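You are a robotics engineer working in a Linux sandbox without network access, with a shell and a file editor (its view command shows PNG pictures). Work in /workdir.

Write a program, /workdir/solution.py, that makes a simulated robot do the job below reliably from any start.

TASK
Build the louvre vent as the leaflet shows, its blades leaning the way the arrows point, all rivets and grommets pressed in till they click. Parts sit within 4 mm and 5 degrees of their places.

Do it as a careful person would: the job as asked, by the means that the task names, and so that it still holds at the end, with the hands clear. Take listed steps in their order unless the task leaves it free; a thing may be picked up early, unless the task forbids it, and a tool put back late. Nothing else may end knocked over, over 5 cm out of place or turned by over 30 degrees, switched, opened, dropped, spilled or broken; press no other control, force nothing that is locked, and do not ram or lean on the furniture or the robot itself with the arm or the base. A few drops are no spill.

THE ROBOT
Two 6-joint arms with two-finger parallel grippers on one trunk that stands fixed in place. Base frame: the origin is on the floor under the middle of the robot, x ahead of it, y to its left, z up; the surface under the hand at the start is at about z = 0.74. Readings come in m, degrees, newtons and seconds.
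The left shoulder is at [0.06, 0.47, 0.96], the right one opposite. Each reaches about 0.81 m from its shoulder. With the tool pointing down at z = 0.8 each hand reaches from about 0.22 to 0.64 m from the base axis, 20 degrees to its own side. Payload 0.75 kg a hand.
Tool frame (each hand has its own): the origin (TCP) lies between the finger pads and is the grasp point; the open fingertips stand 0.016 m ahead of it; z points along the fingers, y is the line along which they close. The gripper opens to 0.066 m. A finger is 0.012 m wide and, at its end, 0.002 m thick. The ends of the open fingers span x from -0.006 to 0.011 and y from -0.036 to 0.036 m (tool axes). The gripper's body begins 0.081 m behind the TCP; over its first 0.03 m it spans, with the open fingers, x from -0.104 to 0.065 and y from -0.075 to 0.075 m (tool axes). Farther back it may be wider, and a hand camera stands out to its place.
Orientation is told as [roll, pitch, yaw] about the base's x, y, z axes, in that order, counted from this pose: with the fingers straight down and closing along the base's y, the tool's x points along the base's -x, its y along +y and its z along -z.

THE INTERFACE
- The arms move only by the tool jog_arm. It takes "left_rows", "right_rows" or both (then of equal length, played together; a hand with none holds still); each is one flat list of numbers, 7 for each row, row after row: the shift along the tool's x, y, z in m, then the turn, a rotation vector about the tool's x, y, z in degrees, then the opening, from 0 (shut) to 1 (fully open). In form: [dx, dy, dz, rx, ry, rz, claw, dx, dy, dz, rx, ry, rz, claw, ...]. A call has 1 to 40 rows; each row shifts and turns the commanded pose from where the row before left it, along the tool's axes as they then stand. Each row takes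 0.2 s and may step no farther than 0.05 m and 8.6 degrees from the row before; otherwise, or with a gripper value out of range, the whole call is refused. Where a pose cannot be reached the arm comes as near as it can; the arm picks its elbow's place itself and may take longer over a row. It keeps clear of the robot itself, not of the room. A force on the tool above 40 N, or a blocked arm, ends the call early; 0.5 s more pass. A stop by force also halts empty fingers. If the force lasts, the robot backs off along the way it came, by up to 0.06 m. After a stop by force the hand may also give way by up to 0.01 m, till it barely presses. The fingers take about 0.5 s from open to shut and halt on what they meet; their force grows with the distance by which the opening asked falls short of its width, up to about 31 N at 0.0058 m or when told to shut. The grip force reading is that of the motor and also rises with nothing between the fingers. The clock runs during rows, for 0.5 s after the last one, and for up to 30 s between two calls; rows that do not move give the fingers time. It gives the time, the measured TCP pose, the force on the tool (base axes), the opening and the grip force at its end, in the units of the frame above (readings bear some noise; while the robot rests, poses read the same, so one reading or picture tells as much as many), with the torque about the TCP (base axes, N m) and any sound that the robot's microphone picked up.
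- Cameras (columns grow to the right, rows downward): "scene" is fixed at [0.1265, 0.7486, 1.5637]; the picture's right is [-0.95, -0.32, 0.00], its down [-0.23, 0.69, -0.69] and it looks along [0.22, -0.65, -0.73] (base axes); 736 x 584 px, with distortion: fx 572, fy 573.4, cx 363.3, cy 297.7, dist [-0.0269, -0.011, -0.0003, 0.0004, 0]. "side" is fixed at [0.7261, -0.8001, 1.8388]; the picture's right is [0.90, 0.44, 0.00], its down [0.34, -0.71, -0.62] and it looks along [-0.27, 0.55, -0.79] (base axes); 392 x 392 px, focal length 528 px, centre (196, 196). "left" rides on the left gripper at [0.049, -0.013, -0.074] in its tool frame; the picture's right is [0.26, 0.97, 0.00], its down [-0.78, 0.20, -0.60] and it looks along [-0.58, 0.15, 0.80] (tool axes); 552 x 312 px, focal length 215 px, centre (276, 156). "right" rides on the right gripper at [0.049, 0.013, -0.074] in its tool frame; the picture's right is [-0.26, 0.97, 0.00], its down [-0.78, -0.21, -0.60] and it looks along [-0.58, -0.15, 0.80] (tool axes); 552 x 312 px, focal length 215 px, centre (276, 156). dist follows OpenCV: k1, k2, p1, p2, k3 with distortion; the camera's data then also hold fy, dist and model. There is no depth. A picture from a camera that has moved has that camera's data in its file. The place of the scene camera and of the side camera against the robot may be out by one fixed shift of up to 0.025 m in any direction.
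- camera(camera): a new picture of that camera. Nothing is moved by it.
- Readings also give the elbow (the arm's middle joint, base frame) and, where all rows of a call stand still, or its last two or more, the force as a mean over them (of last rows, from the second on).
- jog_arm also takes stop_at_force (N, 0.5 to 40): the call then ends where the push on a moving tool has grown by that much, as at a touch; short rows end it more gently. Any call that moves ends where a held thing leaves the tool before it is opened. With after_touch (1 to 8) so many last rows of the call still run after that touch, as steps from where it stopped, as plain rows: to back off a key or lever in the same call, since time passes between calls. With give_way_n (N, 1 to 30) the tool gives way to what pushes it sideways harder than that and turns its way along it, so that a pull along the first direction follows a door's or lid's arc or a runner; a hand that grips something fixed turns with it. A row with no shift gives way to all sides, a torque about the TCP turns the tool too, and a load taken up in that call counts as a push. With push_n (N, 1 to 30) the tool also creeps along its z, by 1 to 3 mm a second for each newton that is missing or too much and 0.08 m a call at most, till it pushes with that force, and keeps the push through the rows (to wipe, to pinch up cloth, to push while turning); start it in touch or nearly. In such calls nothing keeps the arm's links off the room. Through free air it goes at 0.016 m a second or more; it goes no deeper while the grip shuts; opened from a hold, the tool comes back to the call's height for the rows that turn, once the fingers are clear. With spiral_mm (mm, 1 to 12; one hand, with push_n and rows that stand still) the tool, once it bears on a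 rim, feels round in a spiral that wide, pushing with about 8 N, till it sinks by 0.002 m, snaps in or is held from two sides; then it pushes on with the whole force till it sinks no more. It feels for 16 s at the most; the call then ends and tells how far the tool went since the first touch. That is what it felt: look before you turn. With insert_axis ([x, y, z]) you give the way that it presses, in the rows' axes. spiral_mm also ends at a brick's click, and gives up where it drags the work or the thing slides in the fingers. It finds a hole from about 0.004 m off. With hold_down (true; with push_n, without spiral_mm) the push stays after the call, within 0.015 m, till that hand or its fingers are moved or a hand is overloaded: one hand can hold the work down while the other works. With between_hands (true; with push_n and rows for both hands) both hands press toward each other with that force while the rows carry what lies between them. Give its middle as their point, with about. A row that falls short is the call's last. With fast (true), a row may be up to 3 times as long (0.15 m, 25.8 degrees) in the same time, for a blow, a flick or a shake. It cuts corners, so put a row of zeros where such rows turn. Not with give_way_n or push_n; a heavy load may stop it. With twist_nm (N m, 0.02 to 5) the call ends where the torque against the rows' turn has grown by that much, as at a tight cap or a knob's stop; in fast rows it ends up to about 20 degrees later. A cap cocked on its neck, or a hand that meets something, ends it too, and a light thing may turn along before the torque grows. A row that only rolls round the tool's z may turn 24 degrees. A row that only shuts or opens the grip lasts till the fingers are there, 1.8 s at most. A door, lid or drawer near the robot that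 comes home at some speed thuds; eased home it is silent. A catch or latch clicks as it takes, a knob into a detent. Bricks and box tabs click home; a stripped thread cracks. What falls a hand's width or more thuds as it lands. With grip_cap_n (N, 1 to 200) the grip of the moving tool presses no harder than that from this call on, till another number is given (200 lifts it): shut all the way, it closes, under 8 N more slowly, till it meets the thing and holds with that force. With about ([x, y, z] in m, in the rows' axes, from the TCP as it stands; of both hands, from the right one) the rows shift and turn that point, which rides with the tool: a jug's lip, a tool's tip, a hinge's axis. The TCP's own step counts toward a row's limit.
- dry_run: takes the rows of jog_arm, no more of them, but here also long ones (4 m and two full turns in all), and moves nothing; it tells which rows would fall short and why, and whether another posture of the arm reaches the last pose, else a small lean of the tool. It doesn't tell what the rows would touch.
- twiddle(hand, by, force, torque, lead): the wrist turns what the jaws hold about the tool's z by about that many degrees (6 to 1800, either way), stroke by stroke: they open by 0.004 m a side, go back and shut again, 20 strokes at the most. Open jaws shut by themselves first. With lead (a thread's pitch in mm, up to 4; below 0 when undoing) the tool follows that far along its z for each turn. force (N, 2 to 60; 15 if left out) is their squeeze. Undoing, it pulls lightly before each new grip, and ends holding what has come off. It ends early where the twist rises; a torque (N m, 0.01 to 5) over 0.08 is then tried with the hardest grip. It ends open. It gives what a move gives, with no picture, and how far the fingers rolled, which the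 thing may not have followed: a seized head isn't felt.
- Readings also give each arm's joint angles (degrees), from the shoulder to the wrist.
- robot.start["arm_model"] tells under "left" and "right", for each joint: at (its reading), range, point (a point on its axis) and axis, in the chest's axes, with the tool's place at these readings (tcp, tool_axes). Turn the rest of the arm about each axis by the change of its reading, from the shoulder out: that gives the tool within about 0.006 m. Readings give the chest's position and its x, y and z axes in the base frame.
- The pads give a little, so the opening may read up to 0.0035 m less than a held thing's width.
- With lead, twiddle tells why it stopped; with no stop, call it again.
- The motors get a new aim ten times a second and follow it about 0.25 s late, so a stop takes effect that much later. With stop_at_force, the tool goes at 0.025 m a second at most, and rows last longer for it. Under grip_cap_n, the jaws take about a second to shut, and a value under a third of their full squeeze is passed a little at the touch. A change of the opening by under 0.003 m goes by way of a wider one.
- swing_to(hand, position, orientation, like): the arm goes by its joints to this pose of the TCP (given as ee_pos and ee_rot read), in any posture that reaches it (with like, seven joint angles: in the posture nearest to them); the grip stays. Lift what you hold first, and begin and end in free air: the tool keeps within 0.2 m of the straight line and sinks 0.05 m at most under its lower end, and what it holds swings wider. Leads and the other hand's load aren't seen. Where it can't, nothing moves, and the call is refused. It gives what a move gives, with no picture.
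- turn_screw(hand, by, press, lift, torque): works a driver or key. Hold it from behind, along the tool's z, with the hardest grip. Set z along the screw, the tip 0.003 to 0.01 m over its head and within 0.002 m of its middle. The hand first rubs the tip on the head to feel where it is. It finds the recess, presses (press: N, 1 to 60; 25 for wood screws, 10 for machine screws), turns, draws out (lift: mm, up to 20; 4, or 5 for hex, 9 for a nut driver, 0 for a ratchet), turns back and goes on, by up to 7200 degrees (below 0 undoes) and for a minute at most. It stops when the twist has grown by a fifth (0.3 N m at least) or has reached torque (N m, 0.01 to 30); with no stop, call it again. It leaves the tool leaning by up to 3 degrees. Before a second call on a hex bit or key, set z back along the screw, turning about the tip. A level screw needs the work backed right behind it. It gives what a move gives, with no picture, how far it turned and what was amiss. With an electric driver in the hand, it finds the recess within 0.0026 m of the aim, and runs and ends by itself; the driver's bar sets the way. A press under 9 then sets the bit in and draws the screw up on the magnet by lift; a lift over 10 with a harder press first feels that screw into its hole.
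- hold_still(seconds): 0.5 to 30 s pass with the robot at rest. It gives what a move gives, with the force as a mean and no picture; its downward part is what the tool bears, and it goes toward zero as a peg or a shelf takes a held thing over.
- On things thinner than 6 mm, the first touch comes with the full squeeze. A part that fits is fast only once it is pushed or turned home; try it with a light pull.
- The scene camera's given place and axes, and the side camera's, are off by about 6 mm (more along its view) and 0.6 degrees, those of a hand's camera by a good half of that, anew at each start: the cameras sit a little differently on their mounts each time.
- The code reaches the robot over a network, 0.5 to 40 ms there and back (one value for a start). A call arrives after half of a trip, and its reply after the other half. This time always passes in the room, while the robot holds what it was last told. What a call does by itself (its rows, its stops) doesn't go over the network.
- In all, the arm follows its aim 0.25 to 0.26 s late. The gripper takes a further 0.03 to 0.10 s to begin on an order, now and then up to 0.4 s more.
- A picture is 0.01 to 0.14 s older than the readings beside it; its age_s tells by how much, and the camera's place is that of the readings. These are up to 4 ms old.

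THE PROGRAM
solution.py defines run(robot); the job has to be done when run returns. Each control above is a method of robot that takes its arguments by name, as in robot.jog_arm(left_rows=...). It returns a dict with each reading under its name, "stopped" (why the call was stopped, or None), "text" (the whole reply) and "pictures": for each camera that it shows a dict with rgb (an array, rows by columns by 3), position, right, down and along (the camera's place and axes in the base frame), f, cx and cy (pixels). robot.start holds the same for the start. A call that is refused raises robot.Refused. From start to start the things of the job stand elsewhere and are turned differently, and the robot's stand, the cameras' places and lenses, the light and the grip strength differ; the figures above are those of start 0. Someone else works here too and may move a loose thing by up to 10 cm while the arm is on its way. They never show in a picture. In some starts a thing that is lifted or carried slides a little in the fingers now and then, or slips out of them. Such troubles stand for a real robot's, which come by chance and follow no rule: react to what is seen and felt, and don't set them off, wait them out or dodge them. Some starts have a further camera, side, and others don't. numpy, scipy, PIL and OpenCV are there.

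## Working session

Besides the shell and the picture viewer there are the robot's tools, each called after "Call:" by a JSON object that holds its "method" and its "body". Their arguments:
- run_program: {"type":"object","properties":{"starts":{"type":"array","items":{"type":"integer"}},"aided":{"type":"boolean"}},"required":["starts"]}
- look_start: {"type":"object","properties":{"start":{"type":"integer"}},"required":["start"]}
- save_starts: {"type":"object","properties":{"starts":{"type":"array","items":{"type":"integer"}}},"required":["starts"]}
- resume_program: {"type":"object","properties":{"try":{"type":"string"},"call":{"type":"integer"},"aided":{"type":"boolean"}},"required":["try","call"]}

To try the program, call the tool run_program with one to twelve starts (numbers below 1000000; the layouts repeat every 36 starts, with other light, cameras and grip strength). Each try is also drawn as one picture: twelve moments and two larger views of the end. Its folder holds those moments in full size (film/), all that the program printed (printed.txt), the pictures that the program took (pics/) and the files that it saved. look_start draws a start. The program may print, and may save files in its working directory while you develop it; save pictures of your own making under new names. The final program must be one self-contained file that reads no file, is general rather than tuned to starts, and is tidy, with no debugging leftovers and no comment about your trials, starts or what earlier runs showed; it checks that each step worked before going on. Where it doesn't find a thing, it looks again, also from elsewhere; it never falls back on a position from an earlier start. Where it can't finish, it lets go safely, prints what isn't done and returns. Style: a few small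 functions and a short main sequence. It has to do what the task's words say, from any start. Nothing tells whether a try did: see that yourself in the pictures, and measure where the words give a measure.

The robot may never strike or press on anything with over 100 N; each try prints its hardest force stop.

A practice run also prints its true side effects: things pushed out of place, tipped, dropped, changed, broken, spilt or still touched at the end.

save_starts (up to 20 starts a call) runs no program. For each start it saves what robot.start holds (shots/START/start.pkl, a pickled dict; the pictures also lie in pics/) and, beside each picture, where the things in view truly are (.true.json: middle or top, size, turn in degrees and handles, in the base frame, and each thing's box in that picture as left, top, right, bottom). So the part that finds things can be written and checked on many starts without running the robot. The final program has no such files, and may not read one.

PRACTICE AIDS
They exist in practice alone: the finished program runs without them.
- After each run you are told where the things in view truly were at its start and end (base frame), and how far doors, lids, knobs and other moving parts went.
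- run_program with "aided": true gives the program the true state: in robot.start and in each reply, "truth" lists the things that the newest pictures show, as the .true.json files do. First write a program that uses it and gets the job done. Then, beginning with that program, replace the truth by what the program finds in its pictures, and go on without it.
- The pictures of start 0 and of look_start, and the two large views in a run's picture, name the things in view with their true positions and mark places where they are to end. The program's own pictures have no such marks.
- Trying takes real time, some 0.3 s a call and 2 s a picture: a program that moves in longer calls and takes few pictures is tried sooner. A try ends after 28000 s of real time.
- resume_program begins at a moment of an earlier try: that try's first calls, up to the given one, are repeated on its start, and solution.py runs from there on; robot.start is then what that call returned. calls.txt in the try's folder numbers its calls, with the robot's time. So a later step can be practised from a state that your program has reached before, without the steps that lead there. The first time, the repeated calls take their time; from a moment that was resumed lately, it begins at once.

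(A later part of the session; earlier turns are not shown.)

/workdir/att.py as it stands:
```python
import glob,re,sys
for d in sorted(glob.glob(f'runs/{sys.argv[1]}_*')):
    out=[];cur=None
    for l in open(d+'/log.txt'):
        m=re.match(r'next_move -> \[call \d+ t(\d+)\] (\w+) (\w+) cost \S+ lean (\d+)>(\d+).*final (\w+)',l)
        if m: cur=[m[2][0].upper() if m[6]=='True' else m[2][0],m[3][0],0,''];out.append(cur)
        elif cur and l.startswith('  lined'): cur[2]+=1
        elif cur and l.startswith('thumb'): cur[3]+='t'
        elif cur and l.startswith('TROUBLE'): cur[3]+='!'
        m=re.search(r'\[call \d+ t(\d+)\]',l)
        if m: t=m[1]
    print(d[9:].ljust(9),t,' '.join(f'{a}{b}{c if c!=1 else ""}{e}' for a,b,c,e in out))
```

Call:
{"method": "run_program", "body": {"starts": [137,139,143,142,126,128,112,109,113,134,119,138]}}

```text
start 137: the program ran to its end; ended at 1742 s after 1312 calls; force stops 0; side effects: none; picture: runs/018_start137/film.png
truly, at the start (base frame, m): insect screen middle [0.617, -0.315, 0.761], turned -90.0 degrees; slotted blade comb middle [0.42, -0.03, 0.775], turned 0.0 degrees; slotted blade comb middle [0.365, -0.03, 0.775], turned 0.0 degrees; louvre blade middle [0.355, -0.315, 0.775], turned -90.0 degrees; louvre blade middle [0.386, -0.315, 0.775], turned -90.0 degrees; louvre blade middle [0.417, -0.315, 0.775], turned -90.0 degrees; louvre blade middle [0.448, -0.315, 0.775], turned -90.0 degrees; louvre blade middle [0.479, -0.315, 0.775], turned -90.0 degrees; louvre blade middle [0.51, -0.315, 0.775], turned -90.0 degrees; face frame middle [0.57, 0.315, 0.77], turned -173.0 degrees; push rivet middle [0.331, 0.197, 0.763], turned -143.0 degrees; rubber grommet middle [0.37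, 0.325, 0.768], turned -90.0 degrees; push rivet middle [0.332, 0.257, 0.763], turned 46.0 degrees; rubber grommet middle [0.37, 0.27, 0.768], turned -90.0 degrees; push rivet middle [0.448, 0.113, 0.763], turned 5.0 degrees; rubber grommet middle [0.37, 0.215, 0.768], turned -90.0 degrees
truly, at the end (base frame, m): insect screen middle [0.577, -0.031, 0.771], turned -88.0 degrees; slotted blade comb middle [0.578, -0.119, 0.789], turned -88.0 degrees; slotted blade comb middle [0.572, 0.053, 0.789], turned -88.0 degrees; louvre blade middle [0.584, -0.034, 0.804], turned -88.0 degrees; louvre blade middle [0.608, -0.032, 0.804], turned -88.0 degrees; louvre blade middle [0.632, -0.032, 0.804], turned -88.0 degrees; louvre blade middle [0.512, -0.035, 0.804], turned -88.0 degrees; louvre blade middle [0.536, -0.035, 0.804], turned -88.0 degrees; louvre blade middle [0.56, -0.034, 0.804], turned -88.0 degrees; face frame middle [0.575, -0.033, 0.823], turned -88.0 degrees; push rivet middle [0.484, -0.098, 0.816], turned 174.0 degrees; rubber grommet middle [0.517, 0.087, 0.764], turned -58.0 degrees; push rivet middle [0.672, -0.092, 0.816], turned 4.0 degrees; rubber grommet middle [0.627, 0.091, 0.764], turned -58.0 degrees; push rivet middle [0.48, 0.026, 0.816], turned 76.0 degrees; push rivet middle [0.668, 0.032, 0.816], turned -1.0 degrees
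the screen has slid between the fingers; that was attempt 1
calls 1312 pics 429 sim 1742.5 cpu 101

start 139: the program ran to its end; ended at 1316 s after 856 calls; force stops 0; side effects: none; picture: runs/018_start139/film.png
truly, at the start (base frame, m): insect screen middle [0.567, -0.315, 0.761], turned -90.0 degrees; slotted blade comb middle [0.37, -0.03, 0.775], turned 0.0 degrees; slotted blade comb middle [0.315, -0.03, 0.775], turned 0.0 degrees; louvre blade middle [0.305, -0.315, 0.775], turned -90.0 degrees; louvre blade middle [0.336, -0.315, 0.775], turned -90.0 degrees; louvre blade middle [0.367, -0.315, 0.775], turned -90.0 degrees; louvre blade middle [0.398, -0.315, 0.775], turned -90.0 degrees; louvre blade middle [0.429, -0.315, 0.775], turned -90.0 degrees; louvre blade middle [0.46, -0.315, 0.775], turned -90.0 degrees; face frame middle [0.535, 0.255, 0.77], turned -90.0 degrees; push rivet middle [0.312, 0.42, 0.751], turned 107.0 degrees; rubber grommet middle [0.32, 0.325, 0.768], turned -90.0 degrees; push rivet middle [0.32, 0.084, 0.763], turned 58.0 degrees; rubber grommet middle [0.32, 0.27, 0.768], turned -90.0 degrees; push rivet middle [0.284, 0.305, 0.763], turned -27.0 degrees; rubber grommet middle [0.32, 0.215, 0.768], turned -90.0 degrees
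truly, at the end (base frame, m): insect screen middle [0.532, -0.027, 0.771], turned -91.0 degrees; slotted blade comb middle [0.53, -0.114, 0.789], turned -91.0 degrees; slotted blade comb middle [0.532, 0.059, 0.789], turned -91.0 degrees; louvre blade middle [0.539, -0.027, 0.804], turned -91.0 degrees; louvre blade middle [0.563, -0.029, 0.804], turned -91.0 degrees; louvre blade middle [0.587, -0.029, 0.804], turned -91.0 degrees; louvre blade middle [0.467, -0.028, 0.804], turned -91.0 degrees; louvre blade middle [0.491, -0.028, 0.804], turned -91.0 degrees; louvre blade middle [0.515, -0.028, 0.804], turned -91.0 degrees; face frame middle [0.53, -0.027, 0.823], turned -90.0 degrees; push rivet middle [0.624, -0.09, 0.816], turned -29.0 degrees; rubber grommet middle [0.477, 0.095, 0.764], turned 163.0 degrees; push rivet middle [0.436, -0.089, 0.816], turned 100.0 degrees; rubber grommet middle [0.587, 0.094, 0.764], turned -45.0 degrees; push rivet middle [0.625, 0.034, 0.816], turned -28.0 degrees; rubber grommet middle [0.475, -0.149, 0.764], turned -60.0 degrees
calls 856 pics 306 sim 1316.5 cpu 85

start 143: the program ran to its end; ended at 1423 s after 938 calls; force stops 0; side effects: none; picture: runs/018_start143/film.png
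truly, at the start (base frame, m): insect screen middle [0.567, -0.265, 0.761], turned -90.0 degrees; slotted blade comb middle [0.37, 0.02, 0.775], turned 0.0 degrees; slotted blade comb middle [0.315, 0.02, 0.775], turned 0.0 degrees; louvre blade middle [0.305, -0.265, 0.775], turned -90.0 degrees; louvre blade middle [0.336, -0.265, 0.775], turned -90.0 degrees; louvre blade middle [0.367, -0.265, 0.775], turned -90.0 degrees; louvre blade middle [0.398, -0.265, 0.775], turned -90.0 degrees; louvre blade middle [0.429, -0.265, 0.775], turned -90.0 degrees; louvre blade middle [0.46, -0.265, 0.775], turned -90.0 degrees; face frame middle [0.548, 0.311, 0.77], turned -89.0 degrees; push rivet middle [0.281, 0.154, 0.763], turned -10.0 degrees; rubber grommet middle [0.32, 0.375, 0.768], turned -90.0 degrees; push rivet middle [0.378, 0.449, 0.751], turned 127.0 degrees; rubber grommet middle [0.32, 0.32, 0.768], turned -90.0 degrees; push rivet middle [0.273, 0.026, 0.751], turned -114.0 degrees; rubber grommet middle [0.32, 0.265, 0.768], turned -90.0 degrees
truly, at the end (base frame, m): insect screen middle [0.529, 0.029, 0.771], turned -90.0 degrees; slotted blade comb middle [0.529, -0.059, 0.789], turned -90.0 degrees; slotted blade comb middle [0.528, 0.113, 0.789], turned -90.0 degrees; louvre blade middle [0.537, 0.026, 0.804], turned -90.0 degrees; louvre blade middle [0.561, 0.027, 0.804], turned -90.0 degrees; louvre blade middle [0.585, 0.026, 0.804], turned -90.0 degrees; louvre blade middle [0.465, 0.027, 0.804], turned -90.0 degrees; louvre blade middle [0.489, 0.028, 0.804], turned -90.0 degrees; louvre blade middle [0.513, 0.026, 0.804], turned -90.0 degrees; face frame middle [0.528, 0.028, 0.823], turned -90.0 degrees; push rivet middle [0.435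, -0.034, 0.816], turned -11.0 degrees; rubber grommet middle [0.474, 0.149, 0.764], turned 152.0 degrees; push rivet middle [0.623, 0.089, 0.816], turned 71.0 degrees; rubber grommet middle [0.584, 0.149, 0.764], turned -93.0 degrees; push rivet middle [0.623, -0.035, 0.816], turned -37.0 degrees; rubber grommet middle [0.474, -0.095, 0.764], turned -47.0 degrees
calls 938 pics 320 sim 1422.7 cpu 82

start 142: the program ran to its end; ended at 2261 s after 1624 calls; force stops 0; side effects: none; picture: runs/018_start142/film.png
truly, at the start (base frame, m): insect screen middle [0.567, -0.415, 0.761], turned -90.0 degrees; slotted blade comb middle [0.37, -0.13, 0.775], turned 0.0 degrees; slotted blade comb middle [0.315, -0.13, 0.775], turned 0.0 degrees; louvre blade middle [0.305, -0.415, 0.775], turned -90.0 degrees; louvre blade middle [0.336, -0.415, 0.775], turned -90.0 degrees; louvre blade middle [0.367, -0.415, 0.775], turned -90.0 degrees; louvre blade middle [0.398, -0.415, 0.775], turned -90.0 degrees; louvre blade middle [0.429, -0.415, 0.775], turned -90.0 degrees; louvre blade middle [0.46, -0.415, 0.775], turned -90.0 degrees; face frame middle [0.536, 0.167, 0.77], turned -93.0 degrees; push rivet middle [0.302, 0.343, 0.747], turned 180.0 degrees; rubber grommet middle [0.32, 0.225, 0.768], turned -90.0 degrees; push rivet middle [0.417, 0.305, 0.751], turned -63.0 degrees; rubber grommet middle [0.32, 0.17, 0.768], turned -90.0 degrees; push rivet middle [0.319, 0.004, 0.763], turned 54.0 degrees; rubber grommet middle [0.32, 0.115, 0.768], turned -90.0 degrees
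truly, at the end (base frame, m): insect screen middle [0.528, -0.132, 0.775], turned -89.0 degrees; slotted blade comb middle [0.53, -0.217, 0.793], turned -89.0 degrees; slotted blade comb middle [0.527, -0.046, 0.793], turned -89.0 degrees; louvre blade middle [0.538, -0.133, 0.808], turned 91.0 degrees; louvre blade middle [0.562, -0.13, 0.807], turned -89.0 degrees; louvre blade middle [0.586, -0.13, 0.805], turned -89.0 degrees; louvre blade middle [0.466, -0.135, 0.811], turned -89.0 degrees; louvre blade middle [0.49, -0.132, 0.81], turned -89.0 degrees; louvre blade middle [0.514, -0.133, 0.809], turned -89.0 degrees; face frame middle [0.53, -0.132, 0.827], turned -89.0 degrees; push rivet middle [0.434, -0.072, 0.825], turned -122.0 degrees; rubber grommet middle [0.469, -0.012, 0.771], turned -101.0 degrees; push rivet middle [0.624, -0.193, 0.816], turned -123.0 degrees; rubber grommet middle [0.579, -0.01, 0.766], turned -28.0 degrees; push rivet middle [0.622, -0.069, 0.816], turned 58.0 degrees; rubber grommet middle [0.474, -0.255, 0.771], turned -88.0 degrees
the right hand met something; that was attempt 1
the rivet is not where it was; that was attempt 2
the frame has slid between the fingers; that was attempt 1
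the rivet has slid between the fingers; that was attempt 1
calls 1624 pics 550 sim 2261.0 cpu 196

start 126: the program ran to its end; ended at 1268 s after 857 calls; force stops 0; side effects: none; picture: runs/018_start126/film.png
truly, at the start (base frame, m): insect screen middle [0.567, -0.315, 0.761], turned -90.0 degrees; slotted blade comb middle [0.37, -0.03, 0.775], turned 0.0 degrees; slotted blade comb middle [0.315, -0.03, 0.775], turned 0.0 degrees; louvre blade middle [0.305, -0.315, 0.775], turned -90.0 degrees; louvre blade middle [0.336, -0.315, 0.775], turned -90.0 degrees; louvre blade middle [0.367, -0.315, 0.775], turned -90.0 degrees; louvre blade middle [0.398, -0.315, 0.775], turned -90.0 degrees; louvre blade middle [0.429, -0.315, 0.775], turned -90.0 degrees; louvre blade middle [0.46, -0.315, 0.775], turned -90.0 degrees; face frame middle [0.535, 0.255, 0.77], turned -90.0 degrees; push rivet middle [0.403, 0.352, 0.763], turned 150.0 degrees; rubber grommet middle [0.32, 0.325, 0.768], turned -90.0 degrees; push rivet middle [0.282, 0.094, 0.763], turned 26.0 degrees; rubber grommet middle [0.32, 0.27, 0.768], turned -90.0 degrees; push rivet middle [0.353, 0.367, 0.763], turned -163.0 degrees; rubber grommet middle [0.32, 0.215, 0.768], turned -90.0 degrees
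truly, at the end (base frame, m): insect screen middle [0.519, -0.029, 0.771], turned -90.0 degrees; slotted blade comb middle [0.518, -0.116, 0.789], turned -90.0 degrees; slotted blade comb middle [0.518, 0.056, 0.789], turned -90.0 degrees; louvre blade middle [0.527, -0.03, 0.804], turned -90.0 degrees; louvre blade middle [0.551, -0.031, 0.804], turned -90.0 degrees; louvre blade middle [0.575, -0.032, 0.804], turned -90.0 degrees; louvre blade middle [0.455, -0.03, 0.804], turned -90.0 degrees; louvre blade middle [0.479, -0.031, 0.804], turned -90.0 degrees; louvre blade middle [0.503, -0.029, 0.804], turned -90.0 degrees; face frame middle [0.518, -0.029, 0.823], turned -90.0 degrees; push rivet middle [0.612, -0.093, 0.816], turned 107.0 degrees; rubber grommet middle [0.464, 0.092, 0.764], turned -75.0 degrees; push rivet middle [0.424, -0.092, 0.816], turned -5.0 degrees; rubber grommet middle [0.574, 0.091, 0.764], turned -44.0 degrees; push rivet middle [0.613, 0.031, 0.816], turned 89.0 degrees; rubber grommet middle [0.462, -0.152, 0.764], turned -77.0 degrees
calls 857 pics 306 sim 1268.2 cpu 78

start 128: the program ran to its end; ended at 1286 s after 885 calls; force stops 0; side effects: none; picture: runs/018_start128/film.png
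truly, at the start (base frame, m): insect screen middle [0.567, -0.315, 0.761], turned -90.0 degrees; slotted blade comb middle [0.37, -0.03, 0.775], turned 0.0 degrees; slotted blade comb middle [0.315, -0.03, 0.775], turned 0.0 degrees; louvre blade middle [0.305, -0.315, 0.775], turned -90.0 degrees; louvre blade middle [0.336, -0.315, 0.775], turned -90.0 degrees; louvre blade middle [0.367, -0.315, 0.775], turned -90.0 degrees; louvre blade middle [0.398, -0.315, 0.775], turned -90.0 degrees; louvre blade middle [0.429, -0.315, 0.775], turned -90.0 degrees; louvre blade middle [0.46, -0.315, 0.775], turned -90.0 degrees; face frame middle [0.528, 0.296, 0.77], turned 71.0 degrees; push rivet middle [0.282, 0.389, 0.751], turned 102.0 degrees; rubber grommet middle [0.32, 0.325, 0.768], turned -90.0 degrees; push rivet middle [0.281, 0.271, 0.763], turned 29.0 degrees; rubber grommet middle [0.32, 0.27, 0.768], turned -90.0 degrees; push rivet middle [0.518, 0.13, 0.763], turned 110.0 degrees; rubber grommet middle [0.32, 0.215, 0.768], turned -90.0 degrees
truly, at the end (base frame, m): insect screen middle [0.517, -0.033, 0.771], turned -91.0 degrees; slotted blade comb middle [0.515, -0.118, 0.789], turned -91.0 degrees; slotted blade comb middle [0.519, 0.053, 0.789], turned -91.0 degrees; louvre blade middle [0.526, -0.032, 0.804], turned -91.0 degrees; louvre blade middle [0.55, -0.033, 0.804], turned -91.0 degrees; louvre blade middle [0.574, -0.032, 0.804], turned -91.0 degrees; louvre blade middle [0.454, -0.029, 0.804], turned -91.0 degrees; louvre blade middle [0.478, -0.033, 0.804], turned -91.0 degrees; louvre blade middle [0.502, -0.033, 0.804], turned -91.0 degrees; face frame middle [0.516, -0.033, 0.823], turned -91.0 degrees; push rivet middle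 [0.613, 0.028, 0.816], turned 110.0 degrees; rubber grommet middle [0.465, 0.091, 0.764], turned -76.0 degrees; push rivet middle [0.61, -0.096, 0.816], turned 28.0 degrees; rubber grommet middle [0.575, 0.088, 0.764], turned -46.0 degrees; push rivet middle [0.425, 0.032, 0.816], turned 123.0 degrees; rubber grommet middle [0.46, -0.153, 0.764], turned -89.0 degrees
calls 885 pics 307 sim 1286.4 cpu 78

start 112: the program ran to its end; ended at 1346 s after 907 calls; force stops 0; side effects: none; picture: runs/018_start112/film.png
truly, at the start (base frame, m): insect screen middle [0.567, -0.215, 0.761], turned -90.0 degrees; slotted blade comb middle [0.37, 0.07, 0.775], turned 0.0 degrees; slotted blade comb middle [0.315, 0.07, 0.775], turned 0.0 degrees; louvre blade middle [0.305, -0.215, 0.775], turned -90.0 degrees; louvre blade middle [0.336, -0.215, 0.775], turned -90.0 degrees; louvre blade middle [0.367, -0.215, 0.775], turned -90.0 degrees; louvre blade middle [0.398, -0.215, 0.775], turned -90.0 degrees; louvre blade middle [0.429, -0.215, 0.775], turned -90.0 degrees; louvre blade middle [0.46, -0.215, 0.775], turned -90.0 degrees; face frame middle [0.531, 0.383, 0.77], turned 89.0 degrees; push rivet middle [0.334, 0.507, 0.751], turned 62.0 degrees; rubber grommet middle [0.32, 0.425, 0.768], turned -90.0 degrees; push rivet middle [0.396, 0.194, 0.763], turned -102.0 degrees; rubber grommet middle [0.32, 0.37, 0.768], turned -90.0 degrees; push rivet middle [0.289, 0.484, 0.751], turned 21.0 degrees; rubber grommet middle [0.32, 0.315, 0.768], turned -90.0 degrees
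truly, at the end (base frame, m): insect screen middle [0.528, 0.081, 0.771], turned -90.0 degrees; slotted blade comb middle [0.527, -0.005, 0.789], turned -90.0 degrees; slotted blade comb middle [0.526, 0.167, 0.789], turned -90.0 degrees; louvre blade middle [0.535, 0.082, 0.804], turned -90.0 degrees; louvre blade middle [0.559, 0.082, 0.804], turned -90.0 degrees; louvre blade middle [0.583, 0.08, 0.804], turned -90.0 degrees; louvre blade middle [0.463, 0.08, 0.804], turned -90.0 degrees; louvre blade middle [0.487, 0.08, 0.804], turned -90.0 degrees; louvre blade middle [0.511, 0.081, 0.804], turned -90.0 degrees; face frame middle [0.526, 0.081, 0.823], turned -90.0 degrees; push rivet middle [0.621, 0.02, 0.816], turned 153.0 degrees; rubber grommet middle [0.471, 0.203, 0.764], turned -45.0 degrees; push rivet middle [0.432, 0.142, 0.816], turned -85.0 degrees; rubber grommet middle [0.581, 0.203, 0.764], turned -59.0 degrees; push rivet middle [0.433, 0.018, 0.816], turned 21.0 degrees; rubber grommet middle [0.472, -0.041, 0.764], turned -46.0 degrees
calls 907 pics 323 sim 1346.1 cpu 86

start 109: the program ran to its end; ended at 1585 s after 1215 calls; force stops 0; side effects: none; picture: runs/018_start109/film.png
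truly, at the start (base frame, m): insect screen middle [0.617, -0.215, 0.761], turned -90.0 degrees; slotted blade comb middle [0.42, 0.07, 0.775], turned 0.0 degrees; slotted blade comb middle [0.365, 0.07, 0.775], turned 0.0 degrees; louvre blade middle [0.355, -0.215, 0.775], turned -90.0 degrees; louvre blade middle [0.386, -0.215, 0.775], turned -90.0 degrees; louvre blade middle [0.417, -0.215, 0.775], turned -90.0 degrees; louvre blade middle [0.448, -0.215, 0.775], turned -90.0 degrees; louvre blade middle [0.479, -0.215, 0.775], turned -90.0 degrees; louvre blade middle [0.51, -0.215, 0.775], turned -90.0 degrees; face frame middle [0.583, 0.32, 0.77], turned 91.0 degrees; push rivet middle [0.526, 0.46, 0.763], turned -62.0 degrees; rubber grommet middle [0.37, 0.425, 0.768], turned -90.0 degrees; push rivet middle [0.371, 0.209, 0.763], turned -79.0 degrees; rubber grommet middle [0.37, 0.37, 0.768], turned -90.0 degrees; push rivet middle [0.321, 0.248, 0.751], turned -130.0 degrees; rubber grommet middle [0.37, 0.315, 0.768], turned -90.0 degrees
truly, at the end (base frame, m): insect screen middle [0.571, 0.073, 0.771], turned -89.0 degrees; slotted blade comb middle [0.572, -0.012, 0.789], turned -89.0 degrees; slotted blade comb middle [0.567, 0.16, 0.789], turned -89.0 degrees; louvre blade middle [0.578, 0.073, 0.804], turned -89.0 degrees; louvre blade middle [0.602, 0.074, 0.804], turned -89.0 degrees; louvre blade middle [0.626, 0.074, 0.804], turned -89.0 degrees; louvre blade middle [0.506, 0.073, 0.804], turned -89.0 degrees; louvre blade middle [0.53, 0.073, 0.804], turned -89.0 degrees; louvre blade middle [0.554, 0.072, 0.804], turned -89.0 degrees; face frame middle [0.57, 0.074, 0.823], turned -89.0 degrees; push rivet middle [0.666, 0.013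, 0.816], turned -17.0 degrees; rubber grommet middle [0.513, 0.194, 0.764], turned -45.0 degrees; push rivet middle [0.663, 0.137, 0.816], turned -110.0 degrees; rubber grommet middle [0.623, 0.196, 0.764], turned -60.0 degrees; push rivet middle [0.478, 0.009, 0.816], turned -144.0 degrees; push rivet middle [0.475, 0.133, 0.816], turned 7.0 degrees
calls 1215 pics 424 sim 1585.5 cpu 103

start 113: the program ran to its end; ended at 1966 s after 1401 calls; force stops 0; side effects: none; picture: runs/018_start113/film.png
truly, at the start (base frame, m): insect screen middle [0.617, -0.315, 0.761], turned -90.0 degrees; slotted blade comb middle [0.42, -0.03, 0.775], turned 0.0 degrees; slotted blade comb middle [0.365, -0.03, 0.775], turned 0.0 degrees; louvre blade middle [0.355, -0.315, 0.775], turned -90.0 degrees; louvre blade middle [0.386, -0.315, 0.775], turned -90.0 degrees; louvre blade middle [0.417, -0.315, 0.775], turned -90.0 degrees; louvre blade middle [0.448, -0.315, 0.775], turned -90.0 degrees; louvre blade middle [0.479, -0.315, 0.775], turned -90.0 degrees; louvre blade middle [0.51, -0.315, 0.775], turned -90.0 degrees; face frame middle [0.585, 0.255, 0.77], turned -90.0 degrees; push rivet middle [0.324, 0.344, 0.751], turned 156.0 degrees; rubber grommet middle [0.37, 0.325, 0.768], turned -90.0 degrees; push rivet middle [0.414, 0.11, 0.763], turned -121.0 degrees; rubber grommet middle [0.37, 0.27, 0.768], turned -90.0 degrees; push rivet middle [0.337, 0.161, 0.763], turned 140.0 degrees; rubber grommet middle [0.37, 0.215, 0.768], turned -90.0 degrees
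truly, at the end (base frame, m): insect screen middle [0.572, -0.026, 0.771], turned -89.0 degrees; slotted blade comb middle [0.572, -0.113, 0.789], turned -89.0 degrees; slotted blade comb middle [0.57, 0.06, 0.789], turned -89.0 degrees; louvre blade middle [0.58, -0.027, 0.804], turned -89.0 degrees; louvre blade middle [0.604, -0.027, 0.804], turned -89.0 degrees; louvre blade middle [0.628, -0.027, 0.804], turned -89.0 degrees; louvre blade middle [0.508, -0.028, 0.804], turned -89.0 degrees; louvre blade middle [0.532, -0.028, 0.804], turned -89.0 degrees; louvre blade middle [0.556, -0.027, 0.804], turned -89.0 degrees; face frame middle [0.571, -0.027, 0.823], turned -89.0 degrees; push rivet middle [0.666, 0.036, 0.816], turned 22.0 degrees; rubber grommet middle [0.516, 0.095, 0.764], turned 105.0 degrees; push rivet middle [0.478, 0.034, 0.816], turned -76.0 degrees; rubber grommet middle [0.626, 0.096, 0.764], turned -61.0 degrees; push rivet middle [0.667, -0.088, 0.816], turned 80.0 degrees; rubber grommet middle [0.519, -0.149, 0.764], turned -61.0 degrees
the grommet is not where it was; that was attempt 1
the screen has slid between the fingers; that was attempt 1
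the screen has slid between the fingers; that was attempt 2
the screen has slid between the fingers; that was attempt 3
the screen has slid between the fingers; that was attempt 4
the left arm was stopped; that was attempt 1
calls 1401 pics 505 sim 1966.1 cpu 120

start 134: the program ran to its end; ended at 1862 s after 1217 calls; force stops 0; side effects: none; picture: runs/018_start134/film.png
truly, at the start (base frame, m): insect screen middle [0.667, -0.315, 0.761], turned -90.0 degrees; slotted blade comb middle [0.47, -0.03, 0.775], turned 0.0 degrees; slotted blade comb middle [0.415, -0.03, 0.775], turned 0.0 degrees; louvre blade middle [0.405, -0.315, 0.775], turned -90.0 degrees; louvre blade middle [0.436, -0.315, 0.775], turned -90.0 degrees; louvre blade middle [0.467, -0.315, 0.775], turned -90.0 degrees; louvre blade middle [0.498, -0.315, 0.775], turned -90.0 degrees; louvre blade middle [0.529, -0.315, 0.775], turned -90.0 degrees; louvre blade middle [0.56, -0.315, 0.775], turned -90.0 degrees; face frame middle [0.64, 0.273, 0.77], turned 11.0 degrees; push rivet middle [0.459, 0.467, 0.748], turned -142.0 degrees; rubber grommet middle [0.42, 0.325, 0.768], turned -90.0 degrees; push rivet middle [0.375, 0.035, 0.751], turned -131.0 degrees; rubber grommet middle [0.42, 0.27, 0.768], turned -90.0 degrees; push rivet middle [0.497, 0.407, 0.751], turned -120.0 degrees; rubber grommet middle [0.42, 0.215, 0.768], turned -90.0 degrees
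truly, at the end (base frame, m): insect screen middle [0.623, -0.025, 0.771], turned -90.0 degrees; slotted blade comb middle [0.623, -0.11, 0.789], turned -90.0 degrees; slotted blade comb middle [0.622, 0.061, 0.789], turned -90.0 degrees; louvre blade middle [0.631, -0.026, 0.804], turned -90.0 degrees; louvre blade middle [0.655, -0.026, 0.804], turned -90.0 degrees; louvre blade middle [0.679, -0.025, 0.804], turned -90.0 degrees; louvre blade middle [0.559, -0.026, 0.804], turned -90.0 degrees; louvre blade middle [0.583, -0.025, 0.804], turned -90.0 degrees; louvre blade middle [0.607, -0.026, 0.804], turned -90.0 degrees; face frame middle [0.622, -0.024, 0.823], turned -90.0 degrees; push rivet middle [0.717, 0.038, 0.816], turned -46.0 degrees; rubber grommet middle [0.568, 0.097, 0.764], turned -46.0 degrees; push rivet middle [0.529, -0.087, 0.816], turned -87.0 degrees; rubber grommet middle [0.678, 0.098, 0.764], turned -59.0 degrees; push rivet middle [0.529, 0.037, 0.816], turned -111.0 degrees; rubber grommet middle [0.569, -0.147, 0.764], turned -60.0 degrees
the blade does not sit in its place; that was attempt 1
the blade is not where it was; that was attempt 2
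the blade is not where it was; that was attempt 3
the blade does not sit in its place; that was attempt 4
calls 1217 pics 400 sim 1862.3 cpu 125

start 119: the program ran to its end; ended at 1370 s after 900 calls; force stops 0; side effects: none; picture: runs/018_start119/film.png
truly, at the start (base frame, m): insect screen middle [0.567, -0.315, 0.761], turned -90.0 degrees; slotted blade comb middle [0.37, -0.03, 0.775], turned 0.0 degrees; slotted blade comb middle [0.315, -0.03, 0.775], turned 0.0 degrees; louvre blade middle [0.305, -0.315, 0.775], turned -90.0 degrees; louvre blade middle [0.336, -0.315, 0.775], turned -90.0 degrees; louvre blade middle [0.367, -0.315, 0.775], turned -90.0 degrees; louvre blade middle [0.398, -0.315, 0.775], turned -90.0 degrees; louvre blade middle [0.429, -0.315, 0.775], turned -90.0 degrees; louvre blade middle [0.46, -0.315, 0.775], turned -90.0 degrees; face frame middle [0.535, 0.255, 0.77], turned -90.0 degrees; push rivet middle [0.413, 0.216, 0.759], turned 89.0 degrees; rubber grommet middle [0.32, 0.325, 0.768], turned -90.0 degrees; push rivet middle [0.417, 0.384, 0.751], turned 99.0 degrees; rubber grommet middle [0.32, 0.27, 0.768], turned -90.0 degrees; push rivet middle [0.336, 0.424, 0.747], turned -172.0 degrees; rubber grommet middle [0.32, 0.215, 0.768], turned -90.0 degrees
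truly, at the end (base frame, m): insect screen middle [0.522, -0.031, 0.771], turned -91.0 degrees; slotted blade comb middle [0.521, -0.118, 0.789], turned -91.0 degrees; slotted blade comb middle [0.523, 0.053, 0.789], turned -91.0 degrees; louvre blade middle [0.531, -0.033, 0.804], turned -91.0 degrees; louvre blade middle [0.555, -0.032, 0.804], turned -91.0 degrees; louvre blade middle [0.579, -0.032, 0.804], turned -91.0 degrees; louvre blade middle [0.459, -0.03, 0.804], turned -91.0 degrees; louvre blade middle [0.483, -0.032, 0.804], turned -91.0 degrees; louvre blade middle [0.507, -0.033, 0.804], turned -91.0 degrees; face frame middle [0.521, -0.032, 0.823], turned -91.0 degrees; push rivet middle [0.429, 0.032, 0.816], turned -124.0 degrees; rubber grommet middle [0.469, 0.091, 0.764], turned -75.0 degrees; push rivet middle [0.617, 0.029, 0.816], turned 130.0 degrees; rubber grommet middle [0.579, 0.089, 0.764], turned -46.0 degrees; push rivet middle [0.615, -0.095, 0.816], turned -94.0 degrees; rubber grommet middle [0.465, -0.153, 0.764], turned -76.0 degrees
calls 900 pics 313 sim 1370.0 cpu 139

start 138: the program ran to its end; ended at 1265 s after 860 calls; force stops 0; side effects: none; picture: runs/018_start138/film.png
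truly, at the start (base frame, m): insect screen middle [0.567, -0.315, 0.761], turned -90.0 degrees; slotted blade comb middle [0.37, -0.03, 0.775], turned 0.0 degrees; slotted blade comb middle [0.315, -0.03, 0.775], turned 0.0 degrees; louvre blade middle [0.305, -0.315, 0.775], turned -90.0 degrees; louvre blade middle [0.336, -0.315, 0.775], turned -90.0 degrees; louvre blade middle [0.367, -0.315, 0.775], turned -90.0 degrees; louvre blade middle [0.398, -0.315, 0.775], turned -90.0 degrees; louvre blade middle [0.429, -0.315, 0.775], turned -90.0 degrees; louvre blade middle [0.46, -0.315, 0.775], turned -90.0 degrees; face frame middle [0.53, 0.295, 0.77], turned 101.0 degrees; push rivet middle [0.313, 0.416, 0.747], turned 18.0 degrees; rubber grommet middle [0.32, 0.325, 0.768], turned -90.0 degrees; push rivet middle [0.363, 0.103, 0.763], turned -39.0 degrees; rubber grommet middle [0.32, 0.27, 0.768], turned -90.0 degrees; push rivet middle [0.273, 0.321, 0.751], turned 2.0 degrees; rubber grommet middle [0.32, 0.215, 0.768], turned -90.0 degrees
truly, at the end (base frame, m): insect screen middle [0.521, -0.037, 0.771], turned -90.0 degrees; slotted blade comb middle [0.523, -0.122, 0.789], turned -90.0 degrees; slotted blade comb middle [0.522, 0.05, 0.789], turned -90.0 degrees; louvre blade middle [0.531, -0.037, 0.804], turned -90.0 degrees; louvre blade middle [0.555, -0.036, 0.804], turned -90.0 degrees; louvre blade middle [0.579, -0.036, 0.804], turned -90.0 degrees; louvre blade middle [0.459, -0.036, 0.804], turned -90.0 degrees; louvre blade middle [0.483, -0.037, 0.804], turned -90.0 degrees; louvre blade middle [0.507, -0.036, 0.804], turned -90.0 degrees; face frame middle [0.523, -0.035, 0.823], turned -90.0 degrees; push rivet middle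 [0.428, 0.026, 0.816], turned -46.0 degrees; rubber grommet middle [0.467, 0.086, 0.764], turned -31.0 degrees; push rivet middle [0.429, -0.098, 0.816], turned -101.0 degrees; rubber grommet middle [0.577, 0.087, 0.764], turned -45.0 degrees; push rivet middle [0.616, 0.027, 0.816], turned -56.0 degrees; rubber grommet middle [0.468, -0.158, 0.764], turned -72.0 degrees
calls 860 pics 310 sim 1264.8 cpu 79
```

```bash
cd /workdir; python3 att.py 018; for d in runs/018_*; do echo $d snaps $(grep -c "heard: snap" $d/log.txt) $(grep -o "heard: [a-z, ]*" $d/log.txt | sort | uniq -c | tr '\n' ';'); done; python3 t34.py blade 018
```

```text
start109  1580 Rl0 Rl5 Rl0 Rl Rl0 Rl Rl0 Rl gl Gr2 gl Grt Glt Gl sr Sl Cr Cl Br2 Br Br Br Br Br Fl8 Rlt Rl2 Rl Rl
start112  1341 Rl0 Rl Rl0 Rl Rl0 Rl Rl0 Rl gl Gr5 gl Gr Gl Gl sr Sl Cr Cl Br Br Br Br Br Br Fl Rl Rl Rl Rl
start113  1958 Rl0 Rl Rl0 Rl Rl0 Rl Rl0 Rl Gr gl Gr Gl Gl0! Glt Sr3! Sr3! Sr3! Sr3! Sr Cr Cl Br Br Br Br Br Br Fl Rr Rl Rl2 Rl!
start119  1364 Rl0 Rl rl0 rl Rl rl0 rl Rl Rl0 Rl Gr gl Gr Gl Gl Sr Cr Cl Br Br Br Br Br Br Fl Rr Rl Rl Rl
start126  1262 Rl0 Rl Rl0 Rl Rl0 Rl Rl0 Rl2 Gr gl Gr Gl Gl Sr Cr Cl Br Br Br Br Br Br Fl Rr2 Rl Rl Rl
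start128  1281 Rl0 Rl Rl0 Rl Rl0 Rl Rl0 Rl Grt gl Gr3 Gl Gl Sr Cr Cl Br Br Br Br Br Br Fl Rr Rl Rl Rl
start134  1855 Rl0 Rl Rl0 Rl Rl0 Rl rl0 rl Rl Grt gl Gr Gl Glt Sr Cr Cl Br Brt Br Br Brt! Bl0! Bl0! Brt! Br Br2 Fl Rr2 Rl Rl2 Rl
start137  1735 Rl0 Rl Rl0 Rl Rl0 Rl Rl0 Rl Gr gl Gr Gl Gl2 Sr5! Sr Cr Cl Br Br Br Br Br Br Fl Rr Rl4 Rl2 Rl7t
start138  1259 Rl0 Rl Rl0 Rl Rl0 Rl Rl0 Rl Gr gl Gr2 Gl2 Gl Sr Cr Cl Br Br Br Br Br Br Fl Rr Rl Rl2 Rl
start139  1310 Rl0 Rl Rl0 Rl Rl0 Rl Rl0 Rl Gr gl Gr Gl Gl Sr Cr Cl Br Br Br Br Br Br Fl Rr2 Rl Rl Rl
start142  2255 Rl0 Rl Rl0 Rl Rl0 Rl rr0 rr0! rr0! rr rl Rl2 Gr Gr3 Gl Gl Sr Cr Cr Br2 Br7 Br Br Br4 Br Fl7! fl Fr Rr5 Rr5! Rr Rr8 Rl
start143  1417 Rl0 Rl Rl0 Rl Rl0 Rl Rl0 Rl gl Gr gl Gr Gl Gl Sr Cr Cl Br Brt Br Br Br Br Fl Rl3 Rl Rl Rl
runs/018_start109 snaps 9 1 heard: pop; 9 heard: snap;
runs/018_start112 snaps 8 8 heard: snap;
runs/018_start113 snaps 9 1 heard: pop; 9 heard: snap;
runs/018_start119 snaps 8 8 heard: snap;
runs/018_start126 snaps 8 8 heard: snap;
runs/018_start128 snaps 9 1 heard: pop; 9 heard: snap;
runs/018_start134 snaps 8 8 heard: snap;
runs/018_start137 snaps 8 8 heard: snap;
runs/018_start138 snaps 8 8 heard: snap;
runs/018_start139 snaps 8 8 heard: snap;
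runs/018_start142 snaps 8 8 heard: snap;
runs/018_start143 snaps 8 8 heard: snap;
018_start109  [2, 1, 1, 1, 1, 1] in slot [ 0.1  0.2  0.1 -0.1  0.2] [0.5 1.1]
018_start112  [1, 1, 1, 1, 1, 1] in slot [-0.1  0.7 -0.1 -0.1  0.1] [0.3 1.2]
018_start113  [1, 1, 1, 1, 1, 1] in slot [-0.5 -0.   0.1 -0.  -0.1] [0.4 0.7]
018_start119  [1, 1, 1, 1, 1, 1] in slot [0.1 1.2 0.1 0.2 0.1] [0.2 0.8]
018_start126  [1, 1, 1, 1, 1, 1] in slot [-0.5  0.4  0.1  0.1 -0. ] [0.1 0.8]
018_start128  [1, 1, 1, 1, 1, 1] in slot [-0.3  0.2 -0.   0.2 -0.1] [0.5 0.8]
018_start134  [1, 1, 1, 1, 1, 0, 0, 1, 1, 2] in slot [ 0.7 -0.   0.  -0.2 -0.1] [0.7 0.5]
018_start137  [1, 1, 1, 1, 1, 1] in slot [-0.6 -0.3 -0.2  0.1 -0.1] [0.5 0.5]
018_start138  [1, 1, 1, 1, 1, 1] in slot [-0.3 -0.8  0.1  0.  -0.1] [0.2 0.4]
018_start139  [1, 1, 1, 1, 1, 1] in slot [-0.   0.  -0.1 -0.  -0.1] [0.4 0.5]
018_start142  [2, 7, 1, 1, 4, 1] in slot [ 0.8 -0.2  0.1 -0.1 -0.1] [0.8 0.7]
018_start143  [1, 1, 1, 1, 1, 1] in slot [0.4 1.3 0.2 0.  0.1] [0.3 0.9]
Counter({'all': 86, 1: 5, 3: 2, 0: 2, 2: 1, 5: 1, 4: 1})
0.0 [ 3.5 -1.2  1.2 -0.2 -0.8  0.1] [0.1 1.3 0.8 0.2 0.2 0.4]
1.0 [ 2.9 -1.6  1.2 -1.7 -0.5 -1.3] [1.  1.2 0.6 0.7 0.2 0.7]
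2.0 [-0.6  1.   0.6  1.1 -0.2  1. ] [0. 0. 0. 0. 0. 0.]
3.0 [ 1.2  1.5  3.   0.  -0.5  0.1] [1.4 0.  0.6 0.2 0.1 0.4]
4.0 [ 1.4  0.2  1.6  2.2 -0.2  0.9] [0. 0. 0. 0. 0. 0.]
5.0 [ 1.6  2.2  0.8  5.3 -0.2  3.5] [0. 0. 0. 0. 0. 0.]
```

View /workdir/runs/018_start142/film.png

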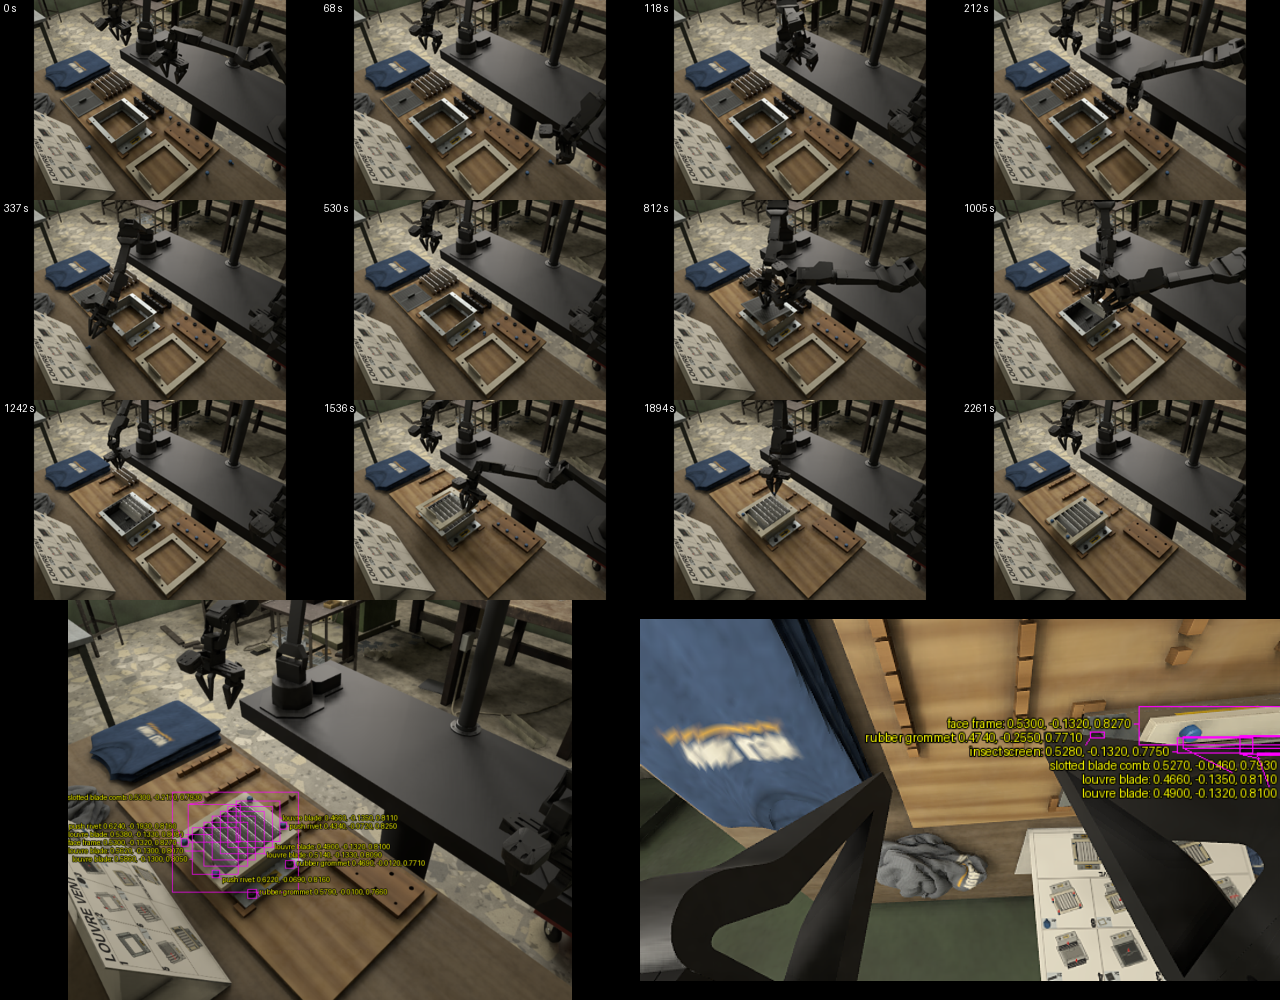

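```bash
cd /workdir; ls; ls runs/018_start142 | head; wc -l src/*.py; cat lg.sh
```

```text
P.pkl
arm0.py
att.py
ba0.pkl
ba0.py
ba1.py
blk.sh
body.py
build.py
cams34.pkl
cl.py
crop.py
debug.py
dev.py
dims.py
drift.py
dv.py
e1.py
e2.py
e3.py
e4.py
ed.py
fake.py
fing.py
fr.py
fr2.py
fr3.py
fr4.py
fr5.py
geo.py
jq.py
kin.py
lg.sh
loc6.pkl
model0.py
mont.py
offl.py
pics
replay.py
runs
sh.py
shots
show.py
snapid.py
solution.py
src
start0
summ.py
t.py
t1.py
t10.py
t11.py
t12.py
t13.py
t14.py
t15.py
t16.py
t17.py
t18.py
t19.py
t2.py
t20.py
t21.py
t22.py
t23.py
t24.py
t25.py
t26.py
t27.py
t28.py
t29.py
t3.py
t30.py
t31.py
t32.py
t33.py
t34.py
t35.py
t36.py
t4.py
t5.py
t6.py
t7.py
t8.py
t9.py
tmp
tr.py
truth.py
v34
zm.py
zoom.py
calls.txt
film
film.png
log.pkl
log.txt
pics
printed.txt
solution.py
   77 src/a_geom.py
  172 src/c_match.py
   86 src/d_kin.py
  135 src/e_shapes.py
  169 src/f_belief.py
  171 src/g_arm.py
  125 src/h_cell.py
  173 src/i_find.py
  387 src/j_hold.py
  110 src/k_main.py
 1605 total
#!/bin/bash
# lg.sh run [from-pattern] : short log
sed -n "/${2:-.}/,\$p" runs/$1/log.txt | grep -v -e "^    pic [0-9]* . [a-z]* q0.[5-9]" -e "^    best" -e "^seek \[" -e "^    pic .* comb q" -e "heard: snap$" -e "^next_leg" -e "^pull" -e odds -e "None stops so far" -e "^    pic .* \(all\|housing\|board\) q" | sed '/^Traceback/,$d; /File "/,$d' | sed 's/  */ /g; s/\[ /[/g; s/ \]/]/g; s/-0\. /0 /g; s/-0\.\]/0]/g; s/\. / /g; s/\.\]/]/g; s/\[call /[/; s/ -> / /; s/ ! call / !/; s/ waist.*//; s/ aside \[0 0\]//; s/ q \[.*//' | cut -c1-170
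```

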